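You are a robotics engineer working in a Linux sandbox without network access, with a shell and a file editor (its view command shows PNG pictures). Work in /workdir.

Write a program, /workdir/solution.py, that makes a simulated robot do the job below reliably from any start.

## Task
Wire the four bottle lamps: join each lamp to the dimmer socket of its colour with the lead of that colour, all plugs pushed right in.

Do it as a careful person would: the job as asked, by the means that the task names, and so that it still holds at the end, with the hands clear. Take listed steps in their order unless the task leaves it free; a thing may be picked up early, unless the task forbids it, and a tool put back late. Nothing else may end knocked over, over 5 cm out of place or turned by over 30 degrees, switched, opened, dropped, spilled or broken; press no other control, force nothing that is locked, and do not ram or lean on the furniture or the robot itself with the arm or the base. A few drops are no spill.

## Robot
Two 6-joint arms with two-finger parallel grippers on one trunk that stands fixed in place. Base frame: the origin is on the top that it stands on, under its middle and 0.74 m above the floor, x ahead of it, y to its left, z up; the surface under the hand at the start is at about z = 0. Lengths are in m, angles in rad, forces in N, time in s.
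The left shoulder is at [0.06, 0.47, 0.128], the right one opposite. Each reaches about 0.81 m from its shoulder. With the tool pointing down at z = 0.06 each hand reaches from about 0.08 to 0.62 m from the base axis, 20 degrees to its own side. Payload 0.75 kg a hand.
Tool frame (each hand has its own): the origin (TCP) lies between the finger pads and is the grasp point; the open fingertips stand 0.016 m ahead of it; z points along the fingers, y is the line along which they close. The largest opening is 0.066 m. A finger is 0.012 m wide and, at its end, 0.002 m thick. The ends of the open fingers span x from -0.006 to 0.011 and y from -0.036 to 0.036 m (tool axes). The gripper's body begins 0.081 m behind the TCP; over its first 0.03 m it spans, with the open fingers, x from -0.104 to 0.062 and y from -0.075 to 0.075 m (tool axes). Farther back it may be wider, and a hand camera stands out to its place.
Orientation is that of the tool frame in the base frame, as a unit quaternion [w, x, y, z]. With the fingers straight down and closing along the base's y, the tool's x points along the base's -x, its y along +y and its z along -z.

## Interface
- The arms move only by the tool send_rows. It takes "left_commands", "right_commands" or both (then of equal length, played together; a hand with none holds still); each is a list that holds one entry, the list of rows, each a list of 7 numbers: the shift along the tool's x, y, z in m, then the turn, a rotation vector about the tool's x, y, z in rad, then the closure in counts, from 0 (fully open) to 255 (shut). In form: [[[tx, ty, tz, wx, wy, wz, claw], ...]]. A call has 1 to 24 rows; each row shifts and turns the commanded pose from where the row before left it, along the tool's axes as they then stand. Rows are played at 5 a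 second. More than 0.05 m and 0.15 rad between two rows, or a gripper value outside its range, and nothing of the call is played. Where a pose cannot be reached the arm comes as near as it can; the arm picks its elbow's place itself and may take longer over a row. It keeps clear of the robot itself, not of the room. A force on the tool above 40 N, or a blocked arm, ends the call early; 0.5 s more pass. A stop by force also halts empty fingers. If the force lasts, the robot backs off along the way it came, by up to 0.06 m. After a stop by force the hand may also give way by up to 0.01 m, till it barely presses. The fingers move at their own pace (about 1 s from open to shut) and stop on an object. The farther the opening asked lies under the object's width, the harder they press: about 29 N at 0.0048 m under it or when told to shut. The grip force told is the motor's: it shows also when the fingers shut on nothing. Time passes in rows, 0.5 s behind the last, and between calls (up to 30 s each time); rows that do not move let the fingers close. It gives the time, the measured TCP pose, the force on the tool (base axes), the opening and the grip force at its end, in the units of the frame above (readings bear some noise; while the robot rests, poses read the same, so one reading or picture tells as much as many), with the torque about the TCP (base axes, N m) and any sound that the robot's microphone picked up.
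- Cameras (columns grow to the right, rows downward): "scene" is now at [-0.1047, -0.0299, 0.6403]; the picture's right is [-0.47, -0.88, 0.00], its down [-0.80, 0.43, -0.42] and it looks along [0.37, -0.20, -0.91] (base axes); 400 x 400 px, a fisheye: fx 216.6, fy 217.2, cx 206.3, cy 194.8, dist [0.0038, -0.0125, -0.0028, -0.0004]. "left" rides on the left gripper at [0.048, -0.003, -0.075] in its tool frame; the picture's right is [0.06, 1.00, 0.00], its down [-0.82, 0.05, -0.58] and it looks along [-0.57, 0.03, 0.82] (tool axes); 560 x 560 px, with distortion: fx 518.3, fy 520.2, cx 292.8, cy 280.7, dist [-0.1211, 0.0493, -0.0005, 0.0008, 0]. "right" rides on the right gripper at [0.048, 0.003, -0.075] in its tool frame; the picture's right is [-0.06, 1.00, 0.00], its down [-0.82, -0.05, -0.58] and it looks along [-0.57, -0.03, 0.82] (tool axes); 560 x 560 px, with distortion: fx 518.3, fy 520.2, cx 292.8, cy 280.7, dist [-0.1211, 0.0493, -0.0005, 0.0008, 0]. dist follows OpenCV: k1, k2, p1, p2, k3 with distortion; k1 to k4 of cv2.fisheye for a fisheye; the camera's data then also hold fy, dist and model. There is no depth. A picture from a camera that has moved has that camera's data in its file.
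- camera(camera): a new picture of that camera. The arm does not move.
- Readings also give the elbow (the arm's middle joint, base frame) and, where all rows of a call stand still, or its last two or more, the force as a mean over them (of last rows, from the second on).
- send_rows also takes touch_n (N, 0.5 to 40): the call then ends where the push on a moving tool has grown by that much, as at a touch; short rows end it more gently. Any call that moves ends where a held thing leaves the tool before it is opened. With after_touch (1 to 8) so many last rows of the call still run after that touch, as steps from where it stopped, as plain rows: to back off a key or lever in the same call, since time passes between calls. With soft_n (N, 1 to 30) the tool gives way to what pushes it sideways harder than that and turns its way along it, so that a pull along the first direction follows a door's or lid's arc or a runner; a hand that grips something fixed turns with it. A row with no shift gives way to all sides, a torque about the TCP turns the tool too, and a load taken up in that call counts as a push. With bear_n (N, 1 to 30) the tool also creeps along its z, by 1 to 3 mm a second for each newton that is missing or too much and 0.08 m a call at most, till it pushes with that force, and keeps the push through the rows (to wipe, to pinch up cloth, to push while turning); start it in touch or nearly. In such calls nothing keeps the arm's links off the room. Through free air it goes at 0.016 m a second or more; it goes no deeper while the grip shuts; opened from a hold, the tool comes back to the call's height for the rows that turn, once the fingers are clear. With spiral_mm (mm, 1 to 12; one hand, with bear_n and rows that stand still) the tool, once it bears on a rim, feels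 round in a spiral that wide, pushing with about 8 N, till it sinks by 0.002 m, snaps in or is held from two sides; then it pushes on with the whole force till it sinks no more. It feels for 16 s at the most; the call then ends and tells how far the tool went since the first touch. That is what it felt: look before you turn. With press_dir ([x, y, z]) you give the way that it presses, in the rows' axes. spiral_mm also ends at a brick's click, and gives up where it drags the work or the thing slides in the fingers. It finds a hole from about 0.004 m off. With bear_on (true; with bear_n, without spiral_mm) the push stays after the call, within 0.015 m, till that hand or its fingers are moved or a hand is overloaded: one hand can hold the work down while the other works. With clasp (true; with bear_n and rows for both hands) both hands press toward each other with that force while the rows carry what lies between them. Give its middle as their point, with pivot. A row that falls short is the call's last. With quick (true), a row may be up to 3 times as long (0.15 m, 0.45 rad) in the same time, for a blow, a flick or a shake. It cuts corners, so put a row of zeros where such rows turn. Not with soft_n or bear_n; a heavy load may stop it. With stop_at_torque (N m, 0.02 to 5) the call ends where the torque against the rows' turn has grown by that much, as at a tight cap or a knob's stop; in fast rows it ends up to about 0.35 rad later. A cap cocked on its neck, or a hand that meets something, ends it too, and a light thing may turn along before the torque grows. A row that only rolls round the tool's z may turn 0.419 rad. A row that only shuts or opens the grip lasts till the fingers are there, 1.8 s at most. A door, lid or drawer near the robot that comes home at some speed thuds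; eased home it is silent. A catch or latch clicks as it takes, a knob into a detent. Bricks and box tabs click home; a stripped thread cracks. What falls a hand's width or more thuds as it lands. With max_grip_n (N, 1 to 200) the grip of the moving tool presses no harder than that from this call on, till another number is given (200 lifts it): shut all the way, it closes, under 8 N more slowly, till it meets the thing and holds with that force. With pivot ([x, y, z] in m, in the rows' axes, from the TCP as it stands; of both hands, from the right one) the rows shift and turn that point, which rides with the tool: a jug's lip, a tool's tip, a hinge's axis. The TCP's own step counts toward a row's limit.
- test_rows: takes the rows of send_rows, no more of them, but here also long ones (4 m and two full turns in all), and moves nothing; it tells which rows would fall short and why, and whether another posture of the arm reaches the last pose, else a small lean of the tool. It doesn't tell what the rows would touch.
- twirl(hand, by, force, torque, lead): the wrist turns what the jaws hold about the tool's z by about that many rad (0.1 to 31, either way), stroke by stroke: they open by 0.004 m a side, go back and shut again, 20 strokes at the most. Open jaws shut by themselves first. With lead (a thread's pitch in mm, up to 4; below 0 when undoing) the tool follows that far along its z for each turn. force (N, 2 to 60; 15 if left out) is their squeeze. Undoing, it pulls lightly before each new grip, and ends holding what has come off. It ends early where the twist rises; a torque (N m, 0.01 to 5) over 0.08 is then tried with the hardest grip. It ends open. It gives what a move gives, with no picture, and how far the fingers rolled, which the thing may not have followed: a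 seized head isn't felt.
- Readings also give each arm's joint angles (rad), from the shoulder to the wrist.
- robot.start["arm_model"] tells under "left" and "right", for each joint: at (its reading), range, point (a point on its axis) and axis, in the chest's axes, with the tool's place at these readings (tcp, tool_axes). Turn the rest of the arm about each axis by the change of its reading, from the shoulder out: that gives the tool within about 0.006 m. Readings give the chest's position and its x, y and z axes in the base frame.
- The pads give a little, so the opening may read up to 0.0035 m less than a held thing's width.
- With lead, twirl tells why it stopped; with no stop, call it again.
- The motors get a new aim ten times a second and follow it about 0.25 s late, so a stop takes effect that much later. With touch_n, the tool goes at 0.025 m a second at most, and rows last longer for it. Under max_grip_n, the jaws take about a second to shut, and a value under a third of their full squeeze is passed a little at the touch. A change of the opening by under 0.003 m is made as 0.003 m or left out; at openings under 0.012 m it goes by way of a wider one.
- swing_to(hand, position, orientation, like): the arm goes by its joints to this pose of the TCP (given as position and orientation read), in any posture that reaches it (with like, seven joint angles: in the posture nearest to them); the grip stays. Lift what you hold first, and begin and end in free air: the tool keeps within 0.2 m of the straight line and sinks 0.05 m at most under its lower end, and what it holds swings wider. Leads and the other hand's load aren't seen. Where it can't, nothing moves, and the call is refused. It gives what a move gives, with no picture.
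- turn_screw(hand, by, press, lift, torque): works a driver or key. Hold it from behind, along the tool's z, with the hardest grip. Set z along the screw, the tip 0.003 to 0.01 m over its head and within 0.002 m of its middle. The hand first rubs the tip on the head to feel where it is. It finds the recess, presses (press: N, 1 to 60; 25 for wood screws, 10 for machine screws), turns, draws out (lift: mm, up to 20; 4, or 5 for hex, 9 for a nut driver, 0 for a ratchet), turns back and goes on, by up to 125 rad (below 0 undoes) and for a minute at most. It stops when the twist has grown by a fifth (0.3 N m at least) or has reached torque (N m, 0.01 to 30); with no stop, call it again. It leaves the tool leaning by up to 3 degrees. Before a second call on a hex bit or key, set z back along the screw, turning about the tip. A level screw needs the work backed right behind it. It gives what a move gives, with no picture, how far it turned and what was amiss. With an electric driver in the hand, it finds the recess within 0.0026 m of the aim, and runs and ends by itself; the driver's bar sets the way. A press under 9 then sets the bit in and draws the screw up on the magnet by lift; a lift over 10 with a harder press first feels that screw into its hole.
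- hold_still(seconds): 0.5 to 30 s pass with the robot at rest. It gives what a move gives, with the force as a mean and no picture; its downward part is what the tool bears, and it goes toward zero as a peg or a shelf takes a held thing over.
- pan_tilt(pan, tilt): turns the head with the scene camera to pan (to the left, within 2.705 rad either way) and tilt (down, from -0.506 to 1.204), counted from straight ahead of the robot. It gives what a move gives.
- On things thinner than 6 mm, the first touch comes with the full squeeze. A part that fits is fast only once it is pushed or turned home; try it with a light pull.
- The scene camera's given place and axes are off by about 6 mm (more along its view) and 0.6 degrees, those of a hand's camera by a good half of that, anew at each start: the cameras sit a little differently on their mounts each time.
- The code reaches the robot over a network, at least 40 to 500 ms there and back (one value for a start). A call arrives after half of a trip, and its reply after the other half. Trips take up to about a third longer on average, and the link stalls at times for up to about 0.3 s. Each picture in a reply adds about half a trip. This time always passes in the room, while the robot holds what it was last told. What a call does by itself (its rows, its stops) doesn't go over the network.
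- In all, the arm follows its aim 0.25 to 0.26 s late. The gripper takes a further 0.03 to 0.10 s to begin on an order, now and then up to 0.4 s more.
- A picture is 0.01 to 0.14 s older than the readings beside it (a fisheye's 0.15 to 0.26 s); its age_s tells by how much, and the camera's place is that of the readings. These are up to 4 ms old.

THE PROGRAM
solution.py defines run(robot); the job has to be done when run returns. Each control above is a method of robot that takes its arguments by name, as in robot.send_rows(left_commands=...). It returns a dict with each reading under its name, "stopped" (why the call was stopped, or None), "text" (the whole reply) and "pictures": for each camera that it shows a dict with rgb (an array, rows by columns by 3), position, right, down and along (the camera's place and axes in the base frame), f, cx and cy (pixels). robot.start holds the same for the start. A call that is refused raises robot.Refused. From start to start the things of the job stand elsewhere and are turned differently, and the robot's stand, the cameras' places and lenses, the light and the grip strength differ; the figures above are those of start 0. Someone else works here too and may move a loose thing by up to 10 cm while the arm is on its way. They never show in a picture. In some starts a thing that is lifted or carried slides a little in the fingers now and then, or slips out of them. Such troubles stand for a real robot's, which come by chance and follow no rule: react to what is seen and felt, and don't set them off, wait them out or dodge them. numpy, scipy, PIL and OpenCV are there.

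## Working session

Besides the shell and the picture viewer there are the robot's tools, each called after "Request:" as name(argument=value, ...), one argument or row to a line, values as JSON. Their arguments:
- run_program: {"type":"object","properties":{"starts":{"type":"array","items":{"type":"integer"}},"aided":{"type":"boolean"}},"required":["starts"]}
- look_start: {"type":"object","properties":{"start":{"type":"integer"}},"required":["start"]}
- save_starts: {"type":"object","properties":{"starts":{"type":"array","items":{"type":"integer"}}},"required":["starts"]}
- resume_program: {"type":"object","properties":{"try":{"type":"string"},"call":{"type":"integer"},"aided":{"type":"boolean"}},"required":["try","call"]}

Start 0 reads:
time_s: 0.0
left_position: [0.3953, 0.4702, 0.2043]
left_orientation: [-0.005, 0.0, 1.0, 0.002]
left_force: [-0.2, -0.5, 0.3]
left_torque: [0.01, 0.01, 0.02]
left_gripper_width: 0.066
left_grasp_force: 0.1
left_joint angles: [0.002, -0.068, 0.0, 1.731, -0.003, 1.491, 0.002]
left_elbow: [0.0989, 0.4698, 0.4311]
right_position: [0.2951, -0.4297, 0.3364]
right_orientation: [-0.004, 0.0, 1.0, -0.002]
right_force: [-1.1, -0.9, -0.1]
right_torque: [0.01, -0.04, -0.02]
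right_gripper_width: 0.066
right_grasp_force: 0.1
right_joint angles: [0.171, -0.33, 0.0, 1.543, -0.002, 1.939, 0.169]
right_elbow: [0.0199, -0.477, 0.431]
chest position: [0.0001, 0.0, 0.128]
chest axes: [[1.0, 0.0004, 0.0], [-0.0004, 1.0, 0.0], [0.0, 0.0, 1.0]]
head pan, tilt: [-0.496, 1.14]
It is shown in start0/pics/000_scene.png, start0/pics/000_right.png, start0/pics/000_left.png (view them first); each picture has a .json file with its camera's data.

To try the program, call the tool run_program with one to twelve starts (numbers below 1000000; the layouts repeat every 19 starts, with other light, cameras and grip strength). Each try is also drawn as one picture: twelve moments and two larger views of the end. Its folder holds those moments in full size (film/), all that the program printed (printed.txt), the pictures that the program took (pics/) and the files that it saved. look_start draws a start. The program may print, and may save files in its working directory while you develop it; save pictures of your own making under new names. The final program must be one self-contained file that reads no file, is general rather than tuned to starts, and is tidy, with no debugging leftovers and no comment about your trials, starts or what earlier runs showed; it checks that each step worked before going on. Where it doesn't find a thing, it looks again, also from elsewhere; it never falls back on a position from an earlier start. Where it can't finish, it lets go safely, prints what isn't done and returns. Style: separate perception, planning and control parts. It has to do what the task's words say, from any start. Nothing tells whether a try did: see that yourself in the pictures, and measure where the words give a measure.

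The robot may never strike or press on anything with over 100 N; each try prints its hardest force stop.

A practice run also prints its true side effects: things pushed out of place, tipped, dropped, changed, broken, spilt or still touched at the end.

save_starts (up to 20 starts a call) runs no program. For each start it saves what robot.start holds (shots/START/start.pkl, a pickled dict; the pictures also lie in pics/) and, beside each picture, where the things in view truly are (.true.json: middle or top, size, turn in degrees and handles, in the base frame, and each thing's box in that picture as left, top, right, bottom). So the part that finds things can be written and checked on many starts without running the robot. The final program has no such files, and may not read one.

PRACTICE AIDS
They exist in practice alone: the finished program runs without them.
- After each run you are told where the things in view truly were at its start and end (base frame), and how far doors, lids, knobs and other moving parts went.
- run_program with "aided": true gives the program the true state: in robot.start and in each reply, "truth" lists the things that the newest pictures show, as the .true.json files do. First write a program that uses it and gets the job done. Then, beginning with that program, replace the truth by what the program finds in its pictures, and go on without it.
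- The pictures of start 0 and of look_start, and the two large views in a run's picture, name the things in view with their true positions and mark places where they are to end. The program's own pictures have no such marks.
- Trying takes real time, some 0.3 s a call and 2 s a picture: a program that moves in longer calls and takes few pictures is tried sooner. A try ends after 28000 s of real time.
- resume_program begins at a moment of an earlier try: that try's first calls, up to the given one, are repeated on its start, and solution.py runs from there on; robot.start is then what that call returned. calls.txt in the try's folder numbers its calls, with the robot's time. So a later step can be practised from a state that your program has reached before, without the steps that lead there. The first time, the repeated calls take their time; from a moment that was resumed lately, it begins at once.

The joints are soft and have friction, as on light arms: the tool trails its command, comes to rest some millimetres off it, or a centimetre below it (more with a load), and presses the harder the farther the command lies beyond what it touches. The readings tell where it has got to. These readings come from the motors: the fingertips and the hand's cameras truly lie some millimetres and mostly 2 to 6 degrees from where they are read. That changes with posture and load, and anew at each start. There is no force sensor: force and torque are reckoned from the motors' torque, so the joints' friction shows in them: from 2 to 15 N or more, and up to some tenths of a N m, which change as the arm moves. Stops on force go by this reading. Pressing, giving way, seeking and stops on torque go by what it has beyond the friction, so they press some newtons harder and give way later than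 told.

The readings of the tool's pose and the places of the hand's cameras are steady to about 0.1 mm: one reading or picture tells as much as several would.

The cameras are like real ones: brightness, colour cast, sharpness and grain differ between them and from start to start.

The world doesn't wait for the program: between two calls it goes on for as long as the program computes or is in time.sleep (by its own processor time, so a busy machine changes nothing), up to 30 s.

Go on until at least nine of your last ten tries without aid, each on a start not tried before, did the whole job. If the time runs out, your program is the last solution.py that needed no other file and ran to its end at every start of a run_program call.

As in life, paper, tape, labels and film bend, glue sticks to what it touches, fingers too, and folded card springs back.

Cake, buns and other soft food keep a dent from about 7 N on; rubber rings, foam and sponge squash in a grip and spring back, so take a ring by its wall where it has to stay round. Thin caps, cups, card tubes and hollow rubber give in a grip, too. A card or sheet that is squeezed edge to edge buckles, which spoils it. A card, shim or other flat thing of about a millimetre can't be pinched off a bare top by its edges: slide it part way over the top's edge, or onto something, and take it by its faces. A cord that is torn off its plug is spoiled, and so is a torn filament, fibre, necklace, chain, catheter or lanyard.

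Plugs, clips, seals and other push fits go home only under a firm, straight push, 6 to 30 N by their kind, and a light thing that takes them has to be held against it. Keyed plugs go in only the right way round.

```bash
cd /workdir; ls -laR . | head -50; cat start0/pics/*.json; nproc; free -g; python3 -c "import cv2, numpy, scipy; print(cv2.__version__, numpy.__version__, scipy.__version__)"
```

```text
.:
total 16
drwxr-xr-x  4 agent agent 4096 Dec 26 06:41 .
drwxr-xr-x 22 root  root  4096 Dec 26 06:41 ..
drwxr-xr-x  2 agent agent 4096 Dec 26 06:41 pics
drwxr-xr-x  3 agent agent 4096 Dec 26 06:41 start0

./pics:
total 8
drwxr-xr-x 2 agent agent 4096 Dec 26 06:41 .
drwxr-xr-x 4 agent agent 4096 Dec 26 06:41 ..

./start0:
total 12
drwxr-xr-x 3 agent agent 4096 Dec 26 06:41 .
drwxr-xr-x 4 agent agent 4096 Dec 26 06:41 ..
drwxr-xr-x 2 agent agent 4096 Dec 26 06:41 pics

./start0/pics:
total 1020
drwxr-xr-x 2 agent agent   4096 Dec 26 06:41 .
drwxr-xr-x 3 agent agent   4096 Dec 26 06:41 ..
-rw-r--r-- 1 agent agent    277 Jan  1  1970 000_left.json
-rw-r--r-- 1 agent agent 439681 Jan  1  1970 000_left.png
-rw-r--r-- 1 agent agent    279 Jan  1  1970 000_right.json
-rw-r--r-- 1 agent agent 312399 Jan  1  1970 000_right.png
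-rw-r--r-- 1 agent agent    279 Jan  1  1970 000_scene.json
-rw-r--r-- 1 agent agent 263076 Jan  1  1970 000_scene.png
{"position": [0.3484, 0.4671, 0.2791], "right": [-0.0591, 0.9983, 0.0029], "down": [0.8228, 0.0471, 0.5664], "along": [0.5653, 0.0359, -0.8242], "f": 518.3, "cx": 292.8, "cy": 280.7, "fy": 520.2, "dist": [-0.1211, 0.0493, -0.0005, 0.0008, 0], "model": "radial", "age_s": 0.088}{"position": [0.2473, -0.4267, 0.4108], "right": [0.0616, 0.9981, -0.0048], "down": [0.822, -0.0479, 0.5675], "along": [0.5662, -0.0389, -0.8234], "f": 518.3, "cx": 292.8, "cy": 280.7, "fy": 520.2, "dist": [-0.1211, 0.0493, -0.0005, 0.0008, 0], "model": "radial", "age_s": 0.083}{"position": [-0.1047, -0.0299, 0.6403], "right": [-0.4746, -0.8802, 0.0], "down": [-0.7995, 0.4311, -0.4183], "along": [0.3682, -0.1985, -0.9083], "f": 216.6, "cx": 206.3, "cy": 194.8, "fy": 217.2, "dist": [0.0038, -0.0125, -0.0028, -0.0004], "model": "fisheye", "age_s": 0.187}2
               total        used        free      shared  buff/cache   available
Mem:               3           0           3           0           0           3
Swap:              0           0           0
4.12.0 2.3.5 1.16.1
```

View /workdir/start0/pics/000_scene.png

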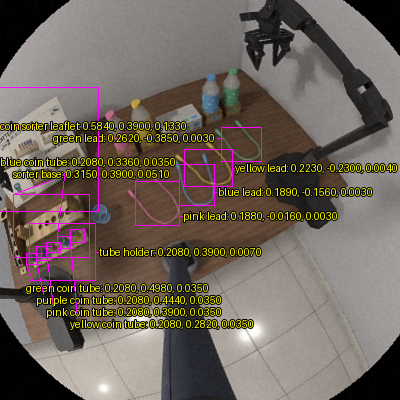

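View /workdir/start0/pics/000_right.png

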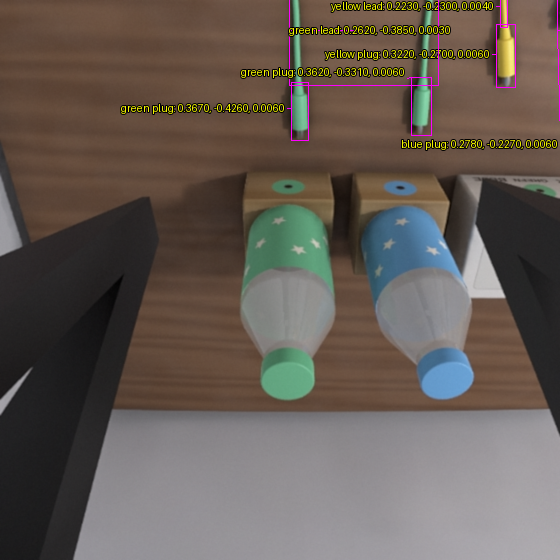

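View /workdir/start0/pics/000_left.png

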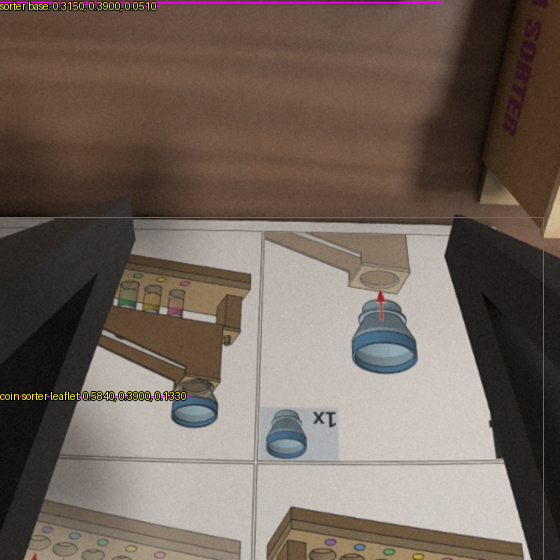

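Request:
save_starts(
  starts=[0,1,2,3,4,5,6,7,8,9,10,11,12,13,14,15,16,17,18],
)

```text
shots/0: start.pkl, pics/000_scene.true.json, pics/000_right.true.json, pics/000_left.true.json
shots/1: start.pkl, pics/000_scene.true.json, pics/000_right.true.json, pics/000_left.true.json
shots/2: start.pkl, pics/000_scene.true.json, pics/000_right.true.json, pics/000_left.true.json
shots/3: start.pkl, pics/000_scene.true.json, pics/000_right.true.json, pics/000_left.true.json
shots/4: start.pkl, pics/000_scene.true.json, pics/000_right.true.json, pics/000_left.true.json
shots/5: start.pkl, pics/000_scene.true.json, pics/000_right.true.json, pics/000_left.true.json
shots/6: start.pkl, pics/000_scene.true.json, pics/000_right.true.json, pics/000_left.true.json
shots/7: start.pkl, pics/000_scene.true.json, pics/000_right.true.json, pics/000_left.true.json
shots/8: start.pkl, pics/000_scene.true.json, pics/000_right.true.json, pics/000_left.true.json
shots/9: start.pkl, pics/000_scene.true.json, pics/000_right.true.json, pics/000_left.true.json
shots/10: start.pkl, pics/000_scene.true.json, pics/000_right.true.json, pics/000_left.true.json
shots/11: start.pkl, pics/000_scene.true.json, pics/000_right.true.json, pics/000_left.true.json
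shots/12: start.pkl, pics/000_scene.true.json, pics/000_right.true.json, pics/000_left.true.json
shots/13: start.pkl, pics/000_scene.true.json, pics/000_right.true.json, pics/000_left.true.json
shots/14: start.pkl, pics/000_scene.true.json, pics/000_right.true.json, pics/000_left.true.json
shots/15: start.pkl, pics/000_scene.true.json, pics/000_right.true.json, pics/000_left.true.json
shots/16: start.pkl, pics/000_scene.true.json, pics/000_right.true.json, pics/000_left.true.json
shots/17: start.pkl, pics/000_scene.true.json, pics/000_right.true.json, pics/000_left.true.json
shots/18: start.pkl, pics/000_scene.true.json, pics/000_right.true.json, pics/000_left.true.json
```

```bash
cd /workdir; ls shots/0 shots/0/pics; cat shots/0/pics/000_scene.true.json; echo; cat shots/0/pics/000_right.true.json; echo; python3 -c "
import pickle
s=pickle.load(open('shots/0/start.pkl','rb'))
for k,v in s.items():
    if k=='pictures':
        for c,p in v.items():
            print(c,{a:(b if a!='rgb' else b.shape) for a,b in p.items()})
    else: print(k,repr(v))
"
```

```text
shots/0:
pics
start.pkl

shots/0/pics:
000_left.json
000_left.png
000_left.true.json
000_right.json
000_right.png
000_right.true.json
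000_scene.json
000_scene.png
000_scene.true.json
{"time_s": 0.0, "things": [{"name": "pink lead", "centre": [0.188, -0.016, 0.003], "corners": [[0.13, 0.0, 0.002], [0.141, -0.059, 0.002], [0.28, -0.04, 0.006], [0.255, 0.052, 0.006]], "top_z": 0.006, "box": [135, 181, 179, 225]}, {"name": "yellow lead", "centre": [0.223, -0.23, 0.004], "corners": [[0.167, -0.215, 0.006], [0.179, -0.277, 0.002], [0.302, -0.276, 0.006], [0.304, -0.155, 0.006]], "top_z": 0.006, "box": [184, 149, 232, 186]}, {"name": "yellow plug", "centre": [0.322, -0.27, 0.006], "size": [0.012, 0.012, 0.046], "yaw": -75.0, "tilt": 90, "foot_top_z": [-0.001, 0.012]}, {"name": "blue lead", "centre": [0.189, -0.156, 0.003], "corners": [[0.127, -0.171, 0.002], [0.258, -0.223, 0.006], [0.281, -0.127, 0.006], [0.142, -0.117, 0.002]], "top_z": 0.006, "box": [179, 164, 214, 205]}, {"name": "blue plug", "centre": [0.278, -0.227, 0.006], "size": [0.012, 0.012, 0.046], "yaw": -103.0, "tilt": 90, "foot_top_z": [0.0, 0.012]}, {"name": "green lead", "centre": [0.262, -0.385, 0.003], "corners": [[0.212, -0.354, 0.002], [0.209, -0.42, 0.002], [0.347, -0.428, 0.006], [0.341, -0.332, 0.006]], "top_z": 0.006, "box": [221, 127, 261, 161]}, {"name": "green plug", "centre": [0.362, -0.331, 0.006], "size": [0.012, 0.012, 0.046], "yaw": -87.0, "tilt": 90, "foot_top_z": [0.0, 0.012]}, {"name": "green plug", "centre": [0.367, -0.426, 0.006], "size": [0.012, 0.012, 0.046], "yaw": -87.0, "tilt": 90, "foot_top_z": [0.0, 0.012]}, {"name": "sorter base", "centre": [0.315, 0.39, 0.051], "size": [0.29, 0.09, 0.102], "yaw": -90.0, "tilt": 0, "foot_top_z": [0.0, 0.102], "box": [13, 194, 89, 257]}, {"name": "coin sorter leaflet", "centre": [0.584, 0.39, 0.133], "size": [0.42, 0.193, 0.265], "yaw": -90.0, "tilt": 0, "foot_top_z": [0.0, 0.265],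 "box": [-20, 87, 98, 211]}, {"name": "green coin tube", "centre": [0.208, 0.498, 0.035], "size": [0.025, 0.025, 0.06], "yaw": 90.0, "tilt": 0, "foot_top_z": [0.005, 0.065], "box": [26, 253, 41, 264]}, {"name": "purple coin tube", "centre": [0.208, 0.444, 0.035], "size": [0.03, 0.03, 0.06], "yaw": 90.0, "tilt": 0, "foot_top_z": [0.005, 0.065], "box": [36, 246, 51, 260]}, {"name": "pink coin tube", "centre": [0.208, 0.39, 0.035], "size": [0.021, 0.021, 0.06], "yaw": 90.0, "tilt": 0, "foot_top_z": [0.005, 0.065], "box": [46, 242, 60, 252]}, {"name": "tube holder", "centre": [0.208, 0.39, 0.007], "size": [0.27, 0.048, 0.014], "yaw": -90.0, "tilt": 0, "foot_top_z": [0.0, 0.014], "box": [29, 223, 95, 280]}, {"name": "blue coin tube", "centre": [0.208, 0.336, 0.035], "size": [0.028, 0.028, 0.06], "yaw": 90.0, "tilt": 0, "foot_top_z": [0.005, 0.065], "box": [57, 236, 73, 248]}, {"name": "yellow coin tube", "centre": [0.208, 0.282, 0.035], "size": [0.023, 0.023, 0.06], "yaw": 90.0, "tilt": 0, "foot_top_z": [0.005, 0.065], "box": [70, 229, 84, 242]}]}
{"time_s": 0.0, "things": [{"name": "pink lead", "centre": [0.188, -0.016, 0.003], "corners": [[0.13, 0.0, 0.002], [0.141, -0.059, 0.002], [0.28, -0.04, 0.006], [0.255, 0.052, 0.006]], "top_z": 0.006}, {"name": "yellow lead", "centre": [0.223, -0.23, 0.004], "corners": [[0.167, -0.215, 0.006], [0.179, -0.277, 0.002], [0.302, -0.276, 0.006], [0.304, -0.155, 0.006]], "top_z": 0.006, "box": [500, -18, 507, 27]}, {"name": "yellow plug", "centre": [0.322, -0.27, 0.006], "size": [0.012, 0.012, 0.046], "yaw": -75.0, "tilt": 90, "foot_top_z": [-0.001, 0.012], "box": [496, 24, 515, 87]}, {"name": "blue lead", "centre": [0.189, -0.156, 0.003], "corners": [[0.127, -0.171, 0.002], [0.258, -0.223, 0.006], [0.281, -0.127, 0.006], [0.142, -0.117,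 0.002]], "top_z": 0.006}, {"name": "blue plug", "centre": [0.278, -0.227, 0.006], "size": [0.012, 0.012, 0.046], "yaw": -103.0, "tilt": 90, "foot_top_z": [0.0, 0.012], "box": [557, -16, 589, 30]}, {"name": "green lead", "centre": [0.262, -0.385, 0.003], "corners": [[0.212, -0.354, 0.002], [0.209, -0.42, 0.002], [0.347, -0.428, 0.006], [0.341, -0.332, 0.006]], "top_z": 0.006, "box": [289, -22, 438, 85]}, {"name": "green plug", "centre": [0.362, -0.331, 0.006], "size": [0.012, 0.012, 0.046], "yaw": -87.0, "tilt": 90, "foot_top_z": [0.0, 0.012], "box": [411, 77, 431, 135]}, {"name": "green plug", "centre": [0.367, -0.426, 0.006], "size": [0.012, 0.012, 0.046], "yaw": -87.0, "tilt": 90, "foot_top_z": [0.0, 0.012], "box": [291, 82, 308, 140]}, {"name": "sorter base", "centre": [0.315, 0.39, 0.051], "size": [0.29, 0.09, 0.102], "yaw": -90.0, "tilt": 0, "foot_top_z": [0.0, 0.102]}, {"name": "coin sorter leaflet", "centre": [0.584, 0.39, 0.133], "size": [0.42, 0.193, 0.265], "yaw": -90.0, "tilt": 0, "foot_top_z": [0.0, 0.265]}, {"name": "green coin tube", "centre": [0.208, 0.498, 0.035], "size": [0.025, 0.025, 0.06], "yaw": 90.0, "tilt": 0, "foot_top_z": [0.005, 0.065]}, {"name": "purple coin tube", "centre": [0.208, 0.444, 0.035], "size": [0.03, 0.03, 0.06], "yaw": 90.0, "tilt": 0, "foot_top_z": [0.005, 0.065]}, {"name": "pink coin tube", "centre": [0.208, 0.39, 0.035], "size": [0.021, 0.021, 0.06], "yaw": 90.0, "tilt": 0, "foot_top_z": [0.005, 0.065]}, {"name": "tube holder", "centre": [0.208, 0.39, 0.007], "size": [0.27, 0.048, 0.014], "yaw": -90.0, "tilt": 0, "foot_top_z": [0.0, 0.014]}, {"name": "blue coin tube", "centre": [0.208, 0.336, 0.035], "size": [0.028, 0.028, 0.06], "yaw": 90.0, "tilt": 0, "foot_top_z": [0.005, 0.065]}, {"name": "yellow coin tube", "centre": [0.208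, 0.282, 0.035], "size": [0.023, 0.023, 0.06], "yaw": 90.0, "tilt": 0, "foot_top_z": [0.005, 0.065]}]}
stopped None
text 'time_s: 0.0\nleft_position: [0.3953, 0.4702, 0.2043]\nleft_orientation: [-0.005, 0.0, 1.0, 0.002]\nleft_force: [-0.2, -0.5, 0.3]\nleft_torque: [0.01, 0.01, 0.02]\nleft_gripper_width: 0.066\nleft_grasp_force: 0.1\nleft_joint angles: [0.002, -0.068, 0.0, 1.731, -0.003, 1.491, 0.002]\nleft_elbow: [0.0989, 0.4698, 0.4311]\nright_position: [0.2951, -0.4297, 0.3364]\nright_orientation: [-0.004, 0.0, 1.0, -0.002]\nright_force: [-1.1, -0.9, -0.1]\nright_torque: [0.01, -0.04, -0.02]\nright_gripper_width: 0.066\nright_grasp_force: 0.1\nright_joint angles: [0.171, -0.33, 0.0, 1.543, -0.002, 1.939, 0.169]\nright_elbow: [0.0199, -0.477, 0.431]\nchest position: [0.0001, 0.0, 0.128]\nchest axes: [[1.0, 0.0004, 0.0], [-0.0004, 1.0, 0.0], [0.0, 0.0, 1.0]]\nhead pan, tilt: [-0.496, 1.14]'
time_s 0.0
left_position [0.3953, 0.4702, 0.2043]
left_orientation [-0.005, 0.0, 1.0, 0.002]
left_force [-0.2, -0.5, 0.3]
left_torque [0.01, 0.01, 0.02]
left_gripper_width 0.066
left_grasp_force 0.1
left_joint angles [0.002, -0.068, 0.0, 1.731, -0.003, 1.491, 0.002]
left_elbow [0.0989, 0.4698, 0.4311]
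right_position [0.2951, -0.4297, 0.3364]
right_orientation [-0.004, 0.0, 1.0, -0.002]
right_force [-1.1, -0.9, -0.1]
right_torque [0.01, -0.04, -0.02]
right_gripper_width 0.066
right_grasp_force 0.1
right_joint angles [0.171, -0.33, 0.0, 1.543, -0.002, 1.939, 0.169]
right_elbow [0.0199, -0.477, 0.431]
chest position [0.0001, 0.0, 0.128]
chest axes [[1.0, 0.0004, 0.0], [-0.0004, 1.0, 0.0], [0.0, 0.0, 1.0]]
head pan, tilt [-0.496, 1.14]
scene {'position': array([-0.1047, -0.0299,  0.6403]), 'right': array([-0.4746, -0.8802,  0.    ]), 'down': array([-0.7995,  0.4311, -0.4183]), 'along': array([ 0.3682, -0.1985, -0.9083]), 'f': 216.6, 'cx': 206.3, 'cy': 194.8, 'fy': 217.2, 'dist': array([ 0.0038, -0.0125, -0.0028, -0.0004]), 'model': 'fisheye', 'age_s': 0.187, 'rgb': (400, 400, 3)}
right {'position': array([ 0.2473, -0.4267,  0.4108]), 'right': array([ 0.0616,  0.9981, -0.0048]), 'down': array([ 0.822 , -0.0479,  0.5675]), 'along': array([ 0.5662, -0.0389, -0.8234]), 'f': 518.3, 'cx': 292.8, 'cy': 280.7, 'fy': 520.2, 'dist': array([-0.1211,  0.0493, -0.0005,  0.0008,  0.    ]), 'model': 'radial', 'age_s': 0.083, 'rgb': (560, 560, 3)}
left {'position': array([0.3484, 0.4671, 0.2791]), 'right': array([-0.0591,  0.9983,  0.0029]), 'down': array([0.8228, 0.0471, 0.5664]), 'along': array([ 0.5653,  0.0359, -0.8242]), 'f': 518.3, 'cx': 292.8, 'cy': 280.7, 'fy': 520.2, 'dist': array([-0.1211,  0.0493, -0.0005,  0.0008,  0.    ]), 'model': 'radial', 'age_s': 0.088, 'rgb': (560, 560, 3)}
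arm_model {'left': {'at': [0.00175, -0.06859, 0.0, 1.73119, -0.00279, 1.48999, 0.0014], 'range': [[-3.05433, 3.05433], [-1.81514, 1.22173], [0.0, 0.0], [0.03491, 3.10669], [-3.05433, 3.05433], [-1.8326, 2.19911], [-3.05433, 3.05433]], 'point': [[0.06, 0.47, -0.048], [0.06, 0.47, 0.0], [0.06, 0.47, 0.0], [0.0988, 0.4699, 0.3034], [0.298, 0.4696, 0.2851], [0.3976, 0.4694, 0.2759], [0.3964, 0.4697, 0.1712]], 'axis': [[0.0, 0.0, -1.0], [0.0018, 1.0, 0.0], [0.0, 0.0, 0.0], [0.0018, 1.0, 0.0], [-0.9958, 0.0018, 0.0916], [0.0021, 1.0, 0.0029], [0.0109, -0.0029, 0.9999]], 'slides': [False, False, False, False, False, False, False], 'tcp': [0.3955, 0.47, 0.0762], 'tool_axes': [[-0.9999, -0.0002, 0.0101], [-0.0002, 1.0, 0.0029], [-0.0101, 0.0029, -0.9999]]}, 'right': {'at': [0.17069, -0.32987, 0.0, 1.54322, -0.00192, 1.93819, 0.17], 'range': [[-3.05433, 3.05433], [-1.81514, 1.22173], [0.0, 0.0], [0.03491, 3.10669], [-3.05433, 3.05433], [-1.8326, 2.19911], [-3.05433, 3.05433]], 'point': [[0.06, -0.47, -0.048], [0.06, -0.47, 0.0], [0.06, -0.47, 0.0], [0.0198, -0.4769, 0.3031], [0.2044, -0.4451, 0.3731], [0.2967, -0.4292, 0.4081], [0.2957, -0.4296, 0.3034]], 'axis': [[0.0, 0.0, 1.0], [-0.1699, 0.9855, 0.0], [0.0, 0.0, 0.0], [-0.1699, 0.9855, 0.0], [0.9232, 0.1591, 0.35], [-0.1692, 0.9856, -0.0017], [-0.0094, -0.0034, -1.0]], 'slides': [False, False, False, False, False, False, False], 'tcp': [0.2949, -0.4299, 0.2084], 'tool_axes': [[-1.0, 0.0009, 0.0087], [0.0008, 1.0, -0.0034], [-0.0087, -0.0034, -1.0]]}}
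```

```bash
cd /workdir; mkdir -p view; python3 -c "
from PIL import Image
W=Image.new('RGB',(2000,1600))
for i in range(19):
    W.paste(Image.open(f'shots/{i}/pics/000_scene.png'),((i%5)*400,(i//5)*400))
W.save('view/scenes.png')
W=Image.new('RGB',(2000,1600))
for i in range(19):
    W.paste(Image.open(f'shots/{i}/pics/000_right.png').resize((400,400)),((i%5)*400,(i//5)*400))
W.save('view/rights.png')
Image.open('shots/0/pics/000_scene.png').resize((1400,1400),Image.LANCZOS).save('view/s0.png')
"
```

```text
(no output)
```

View /workdir/view/scenes.png

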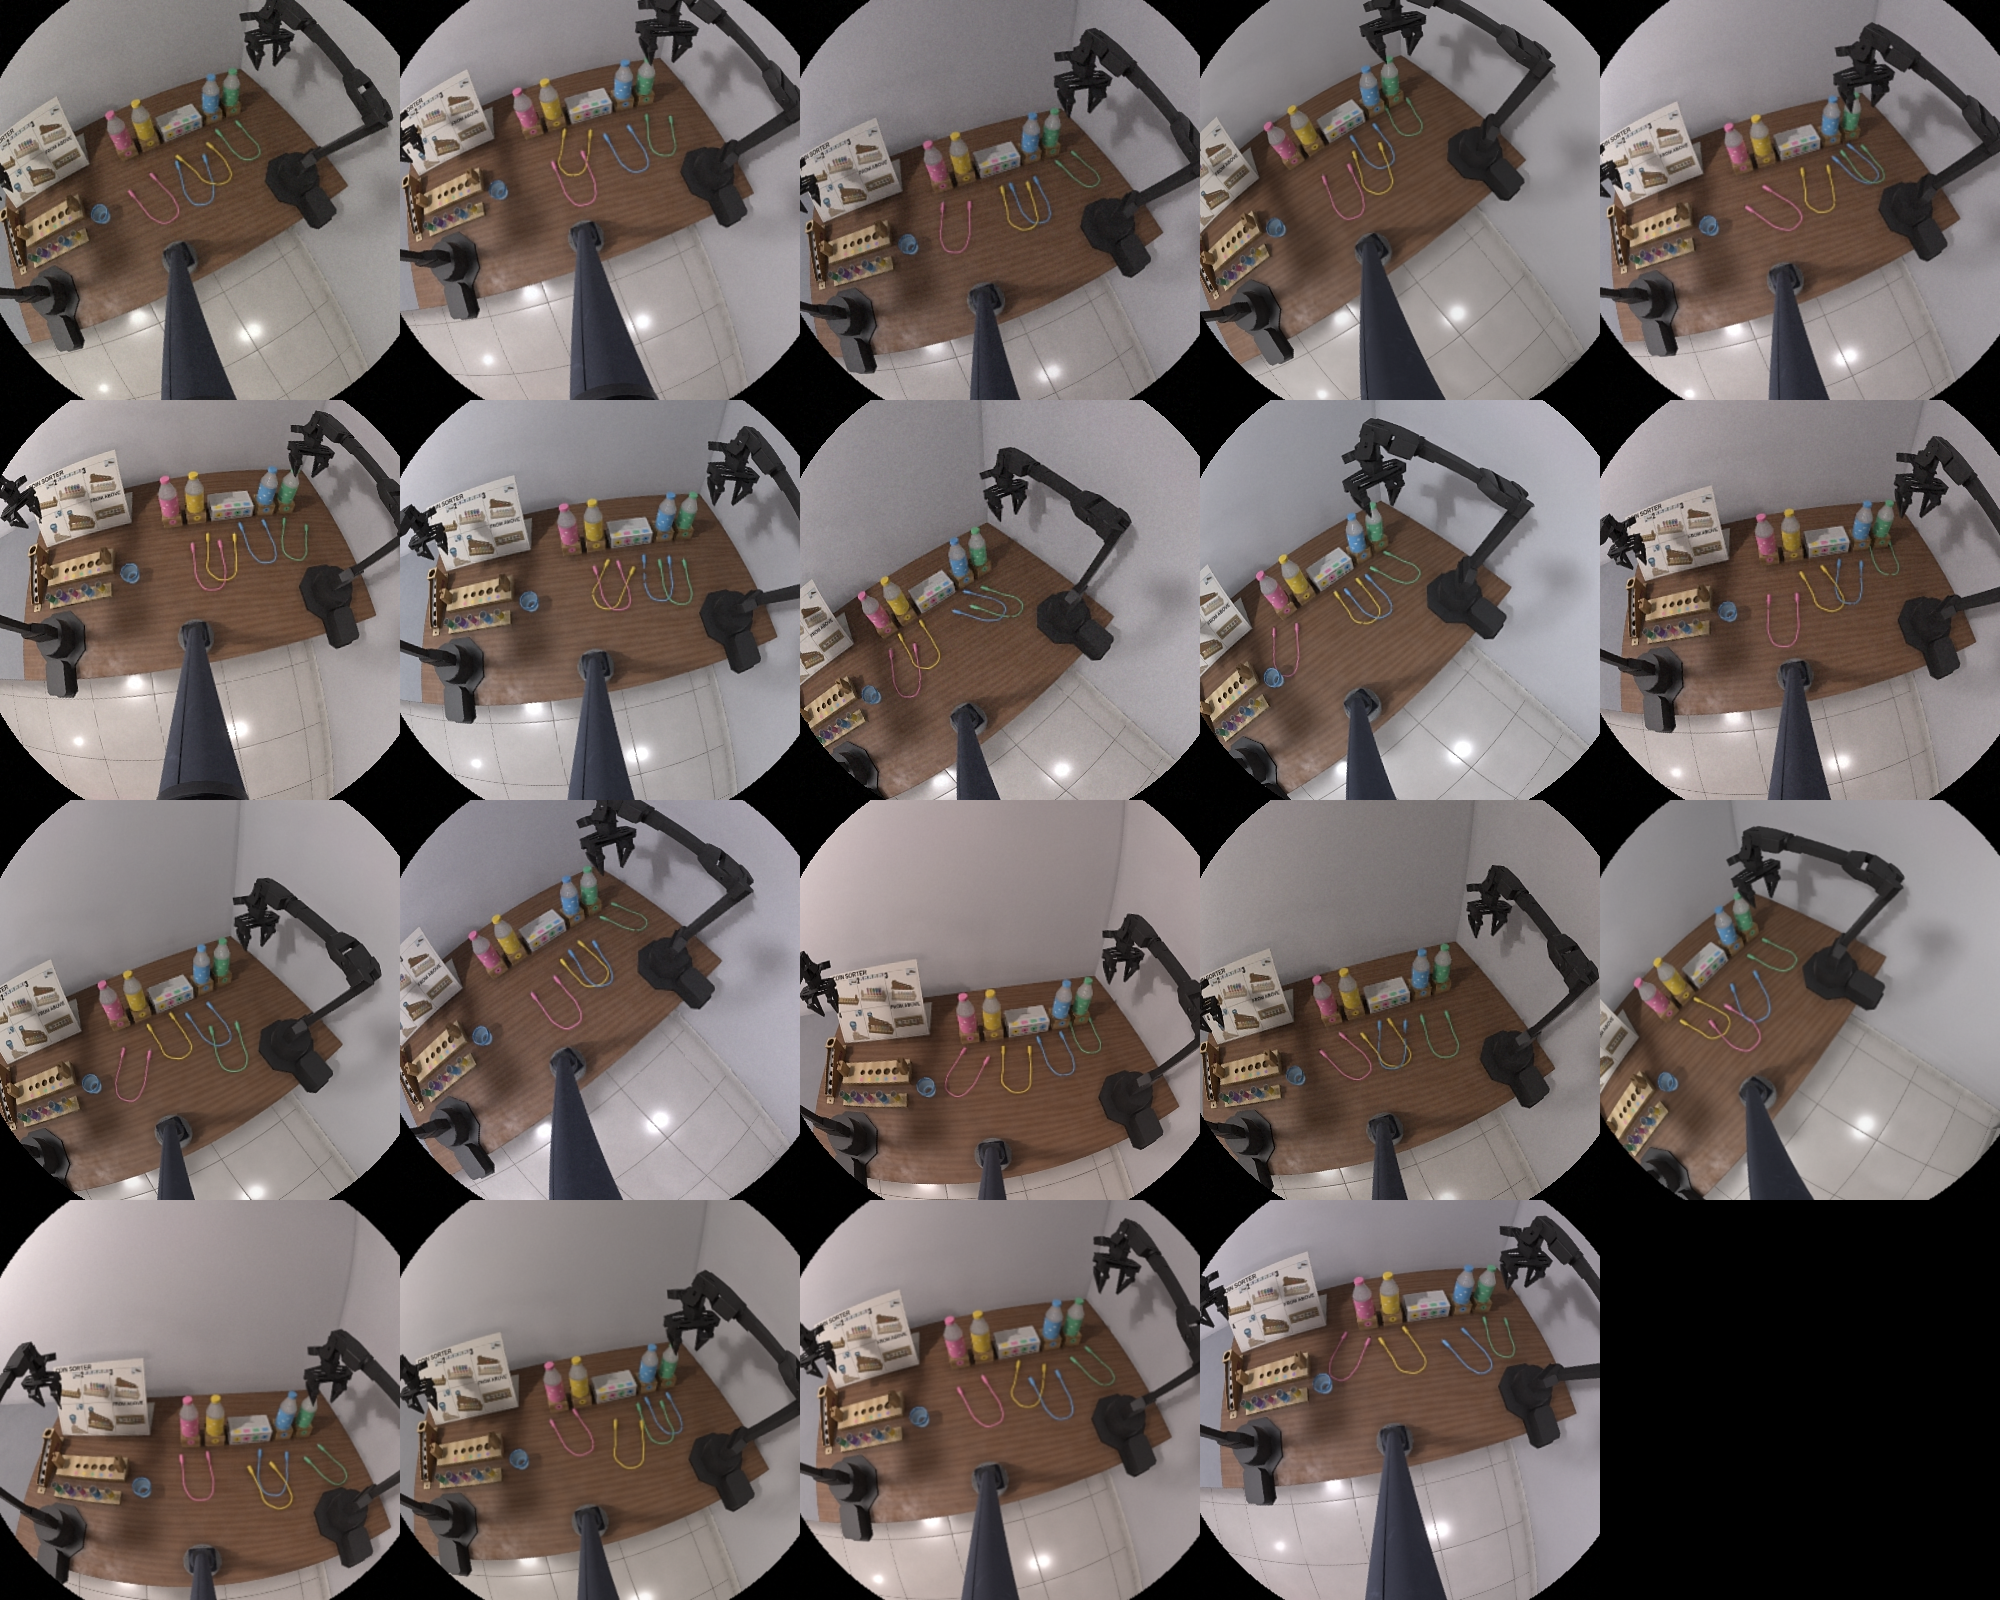

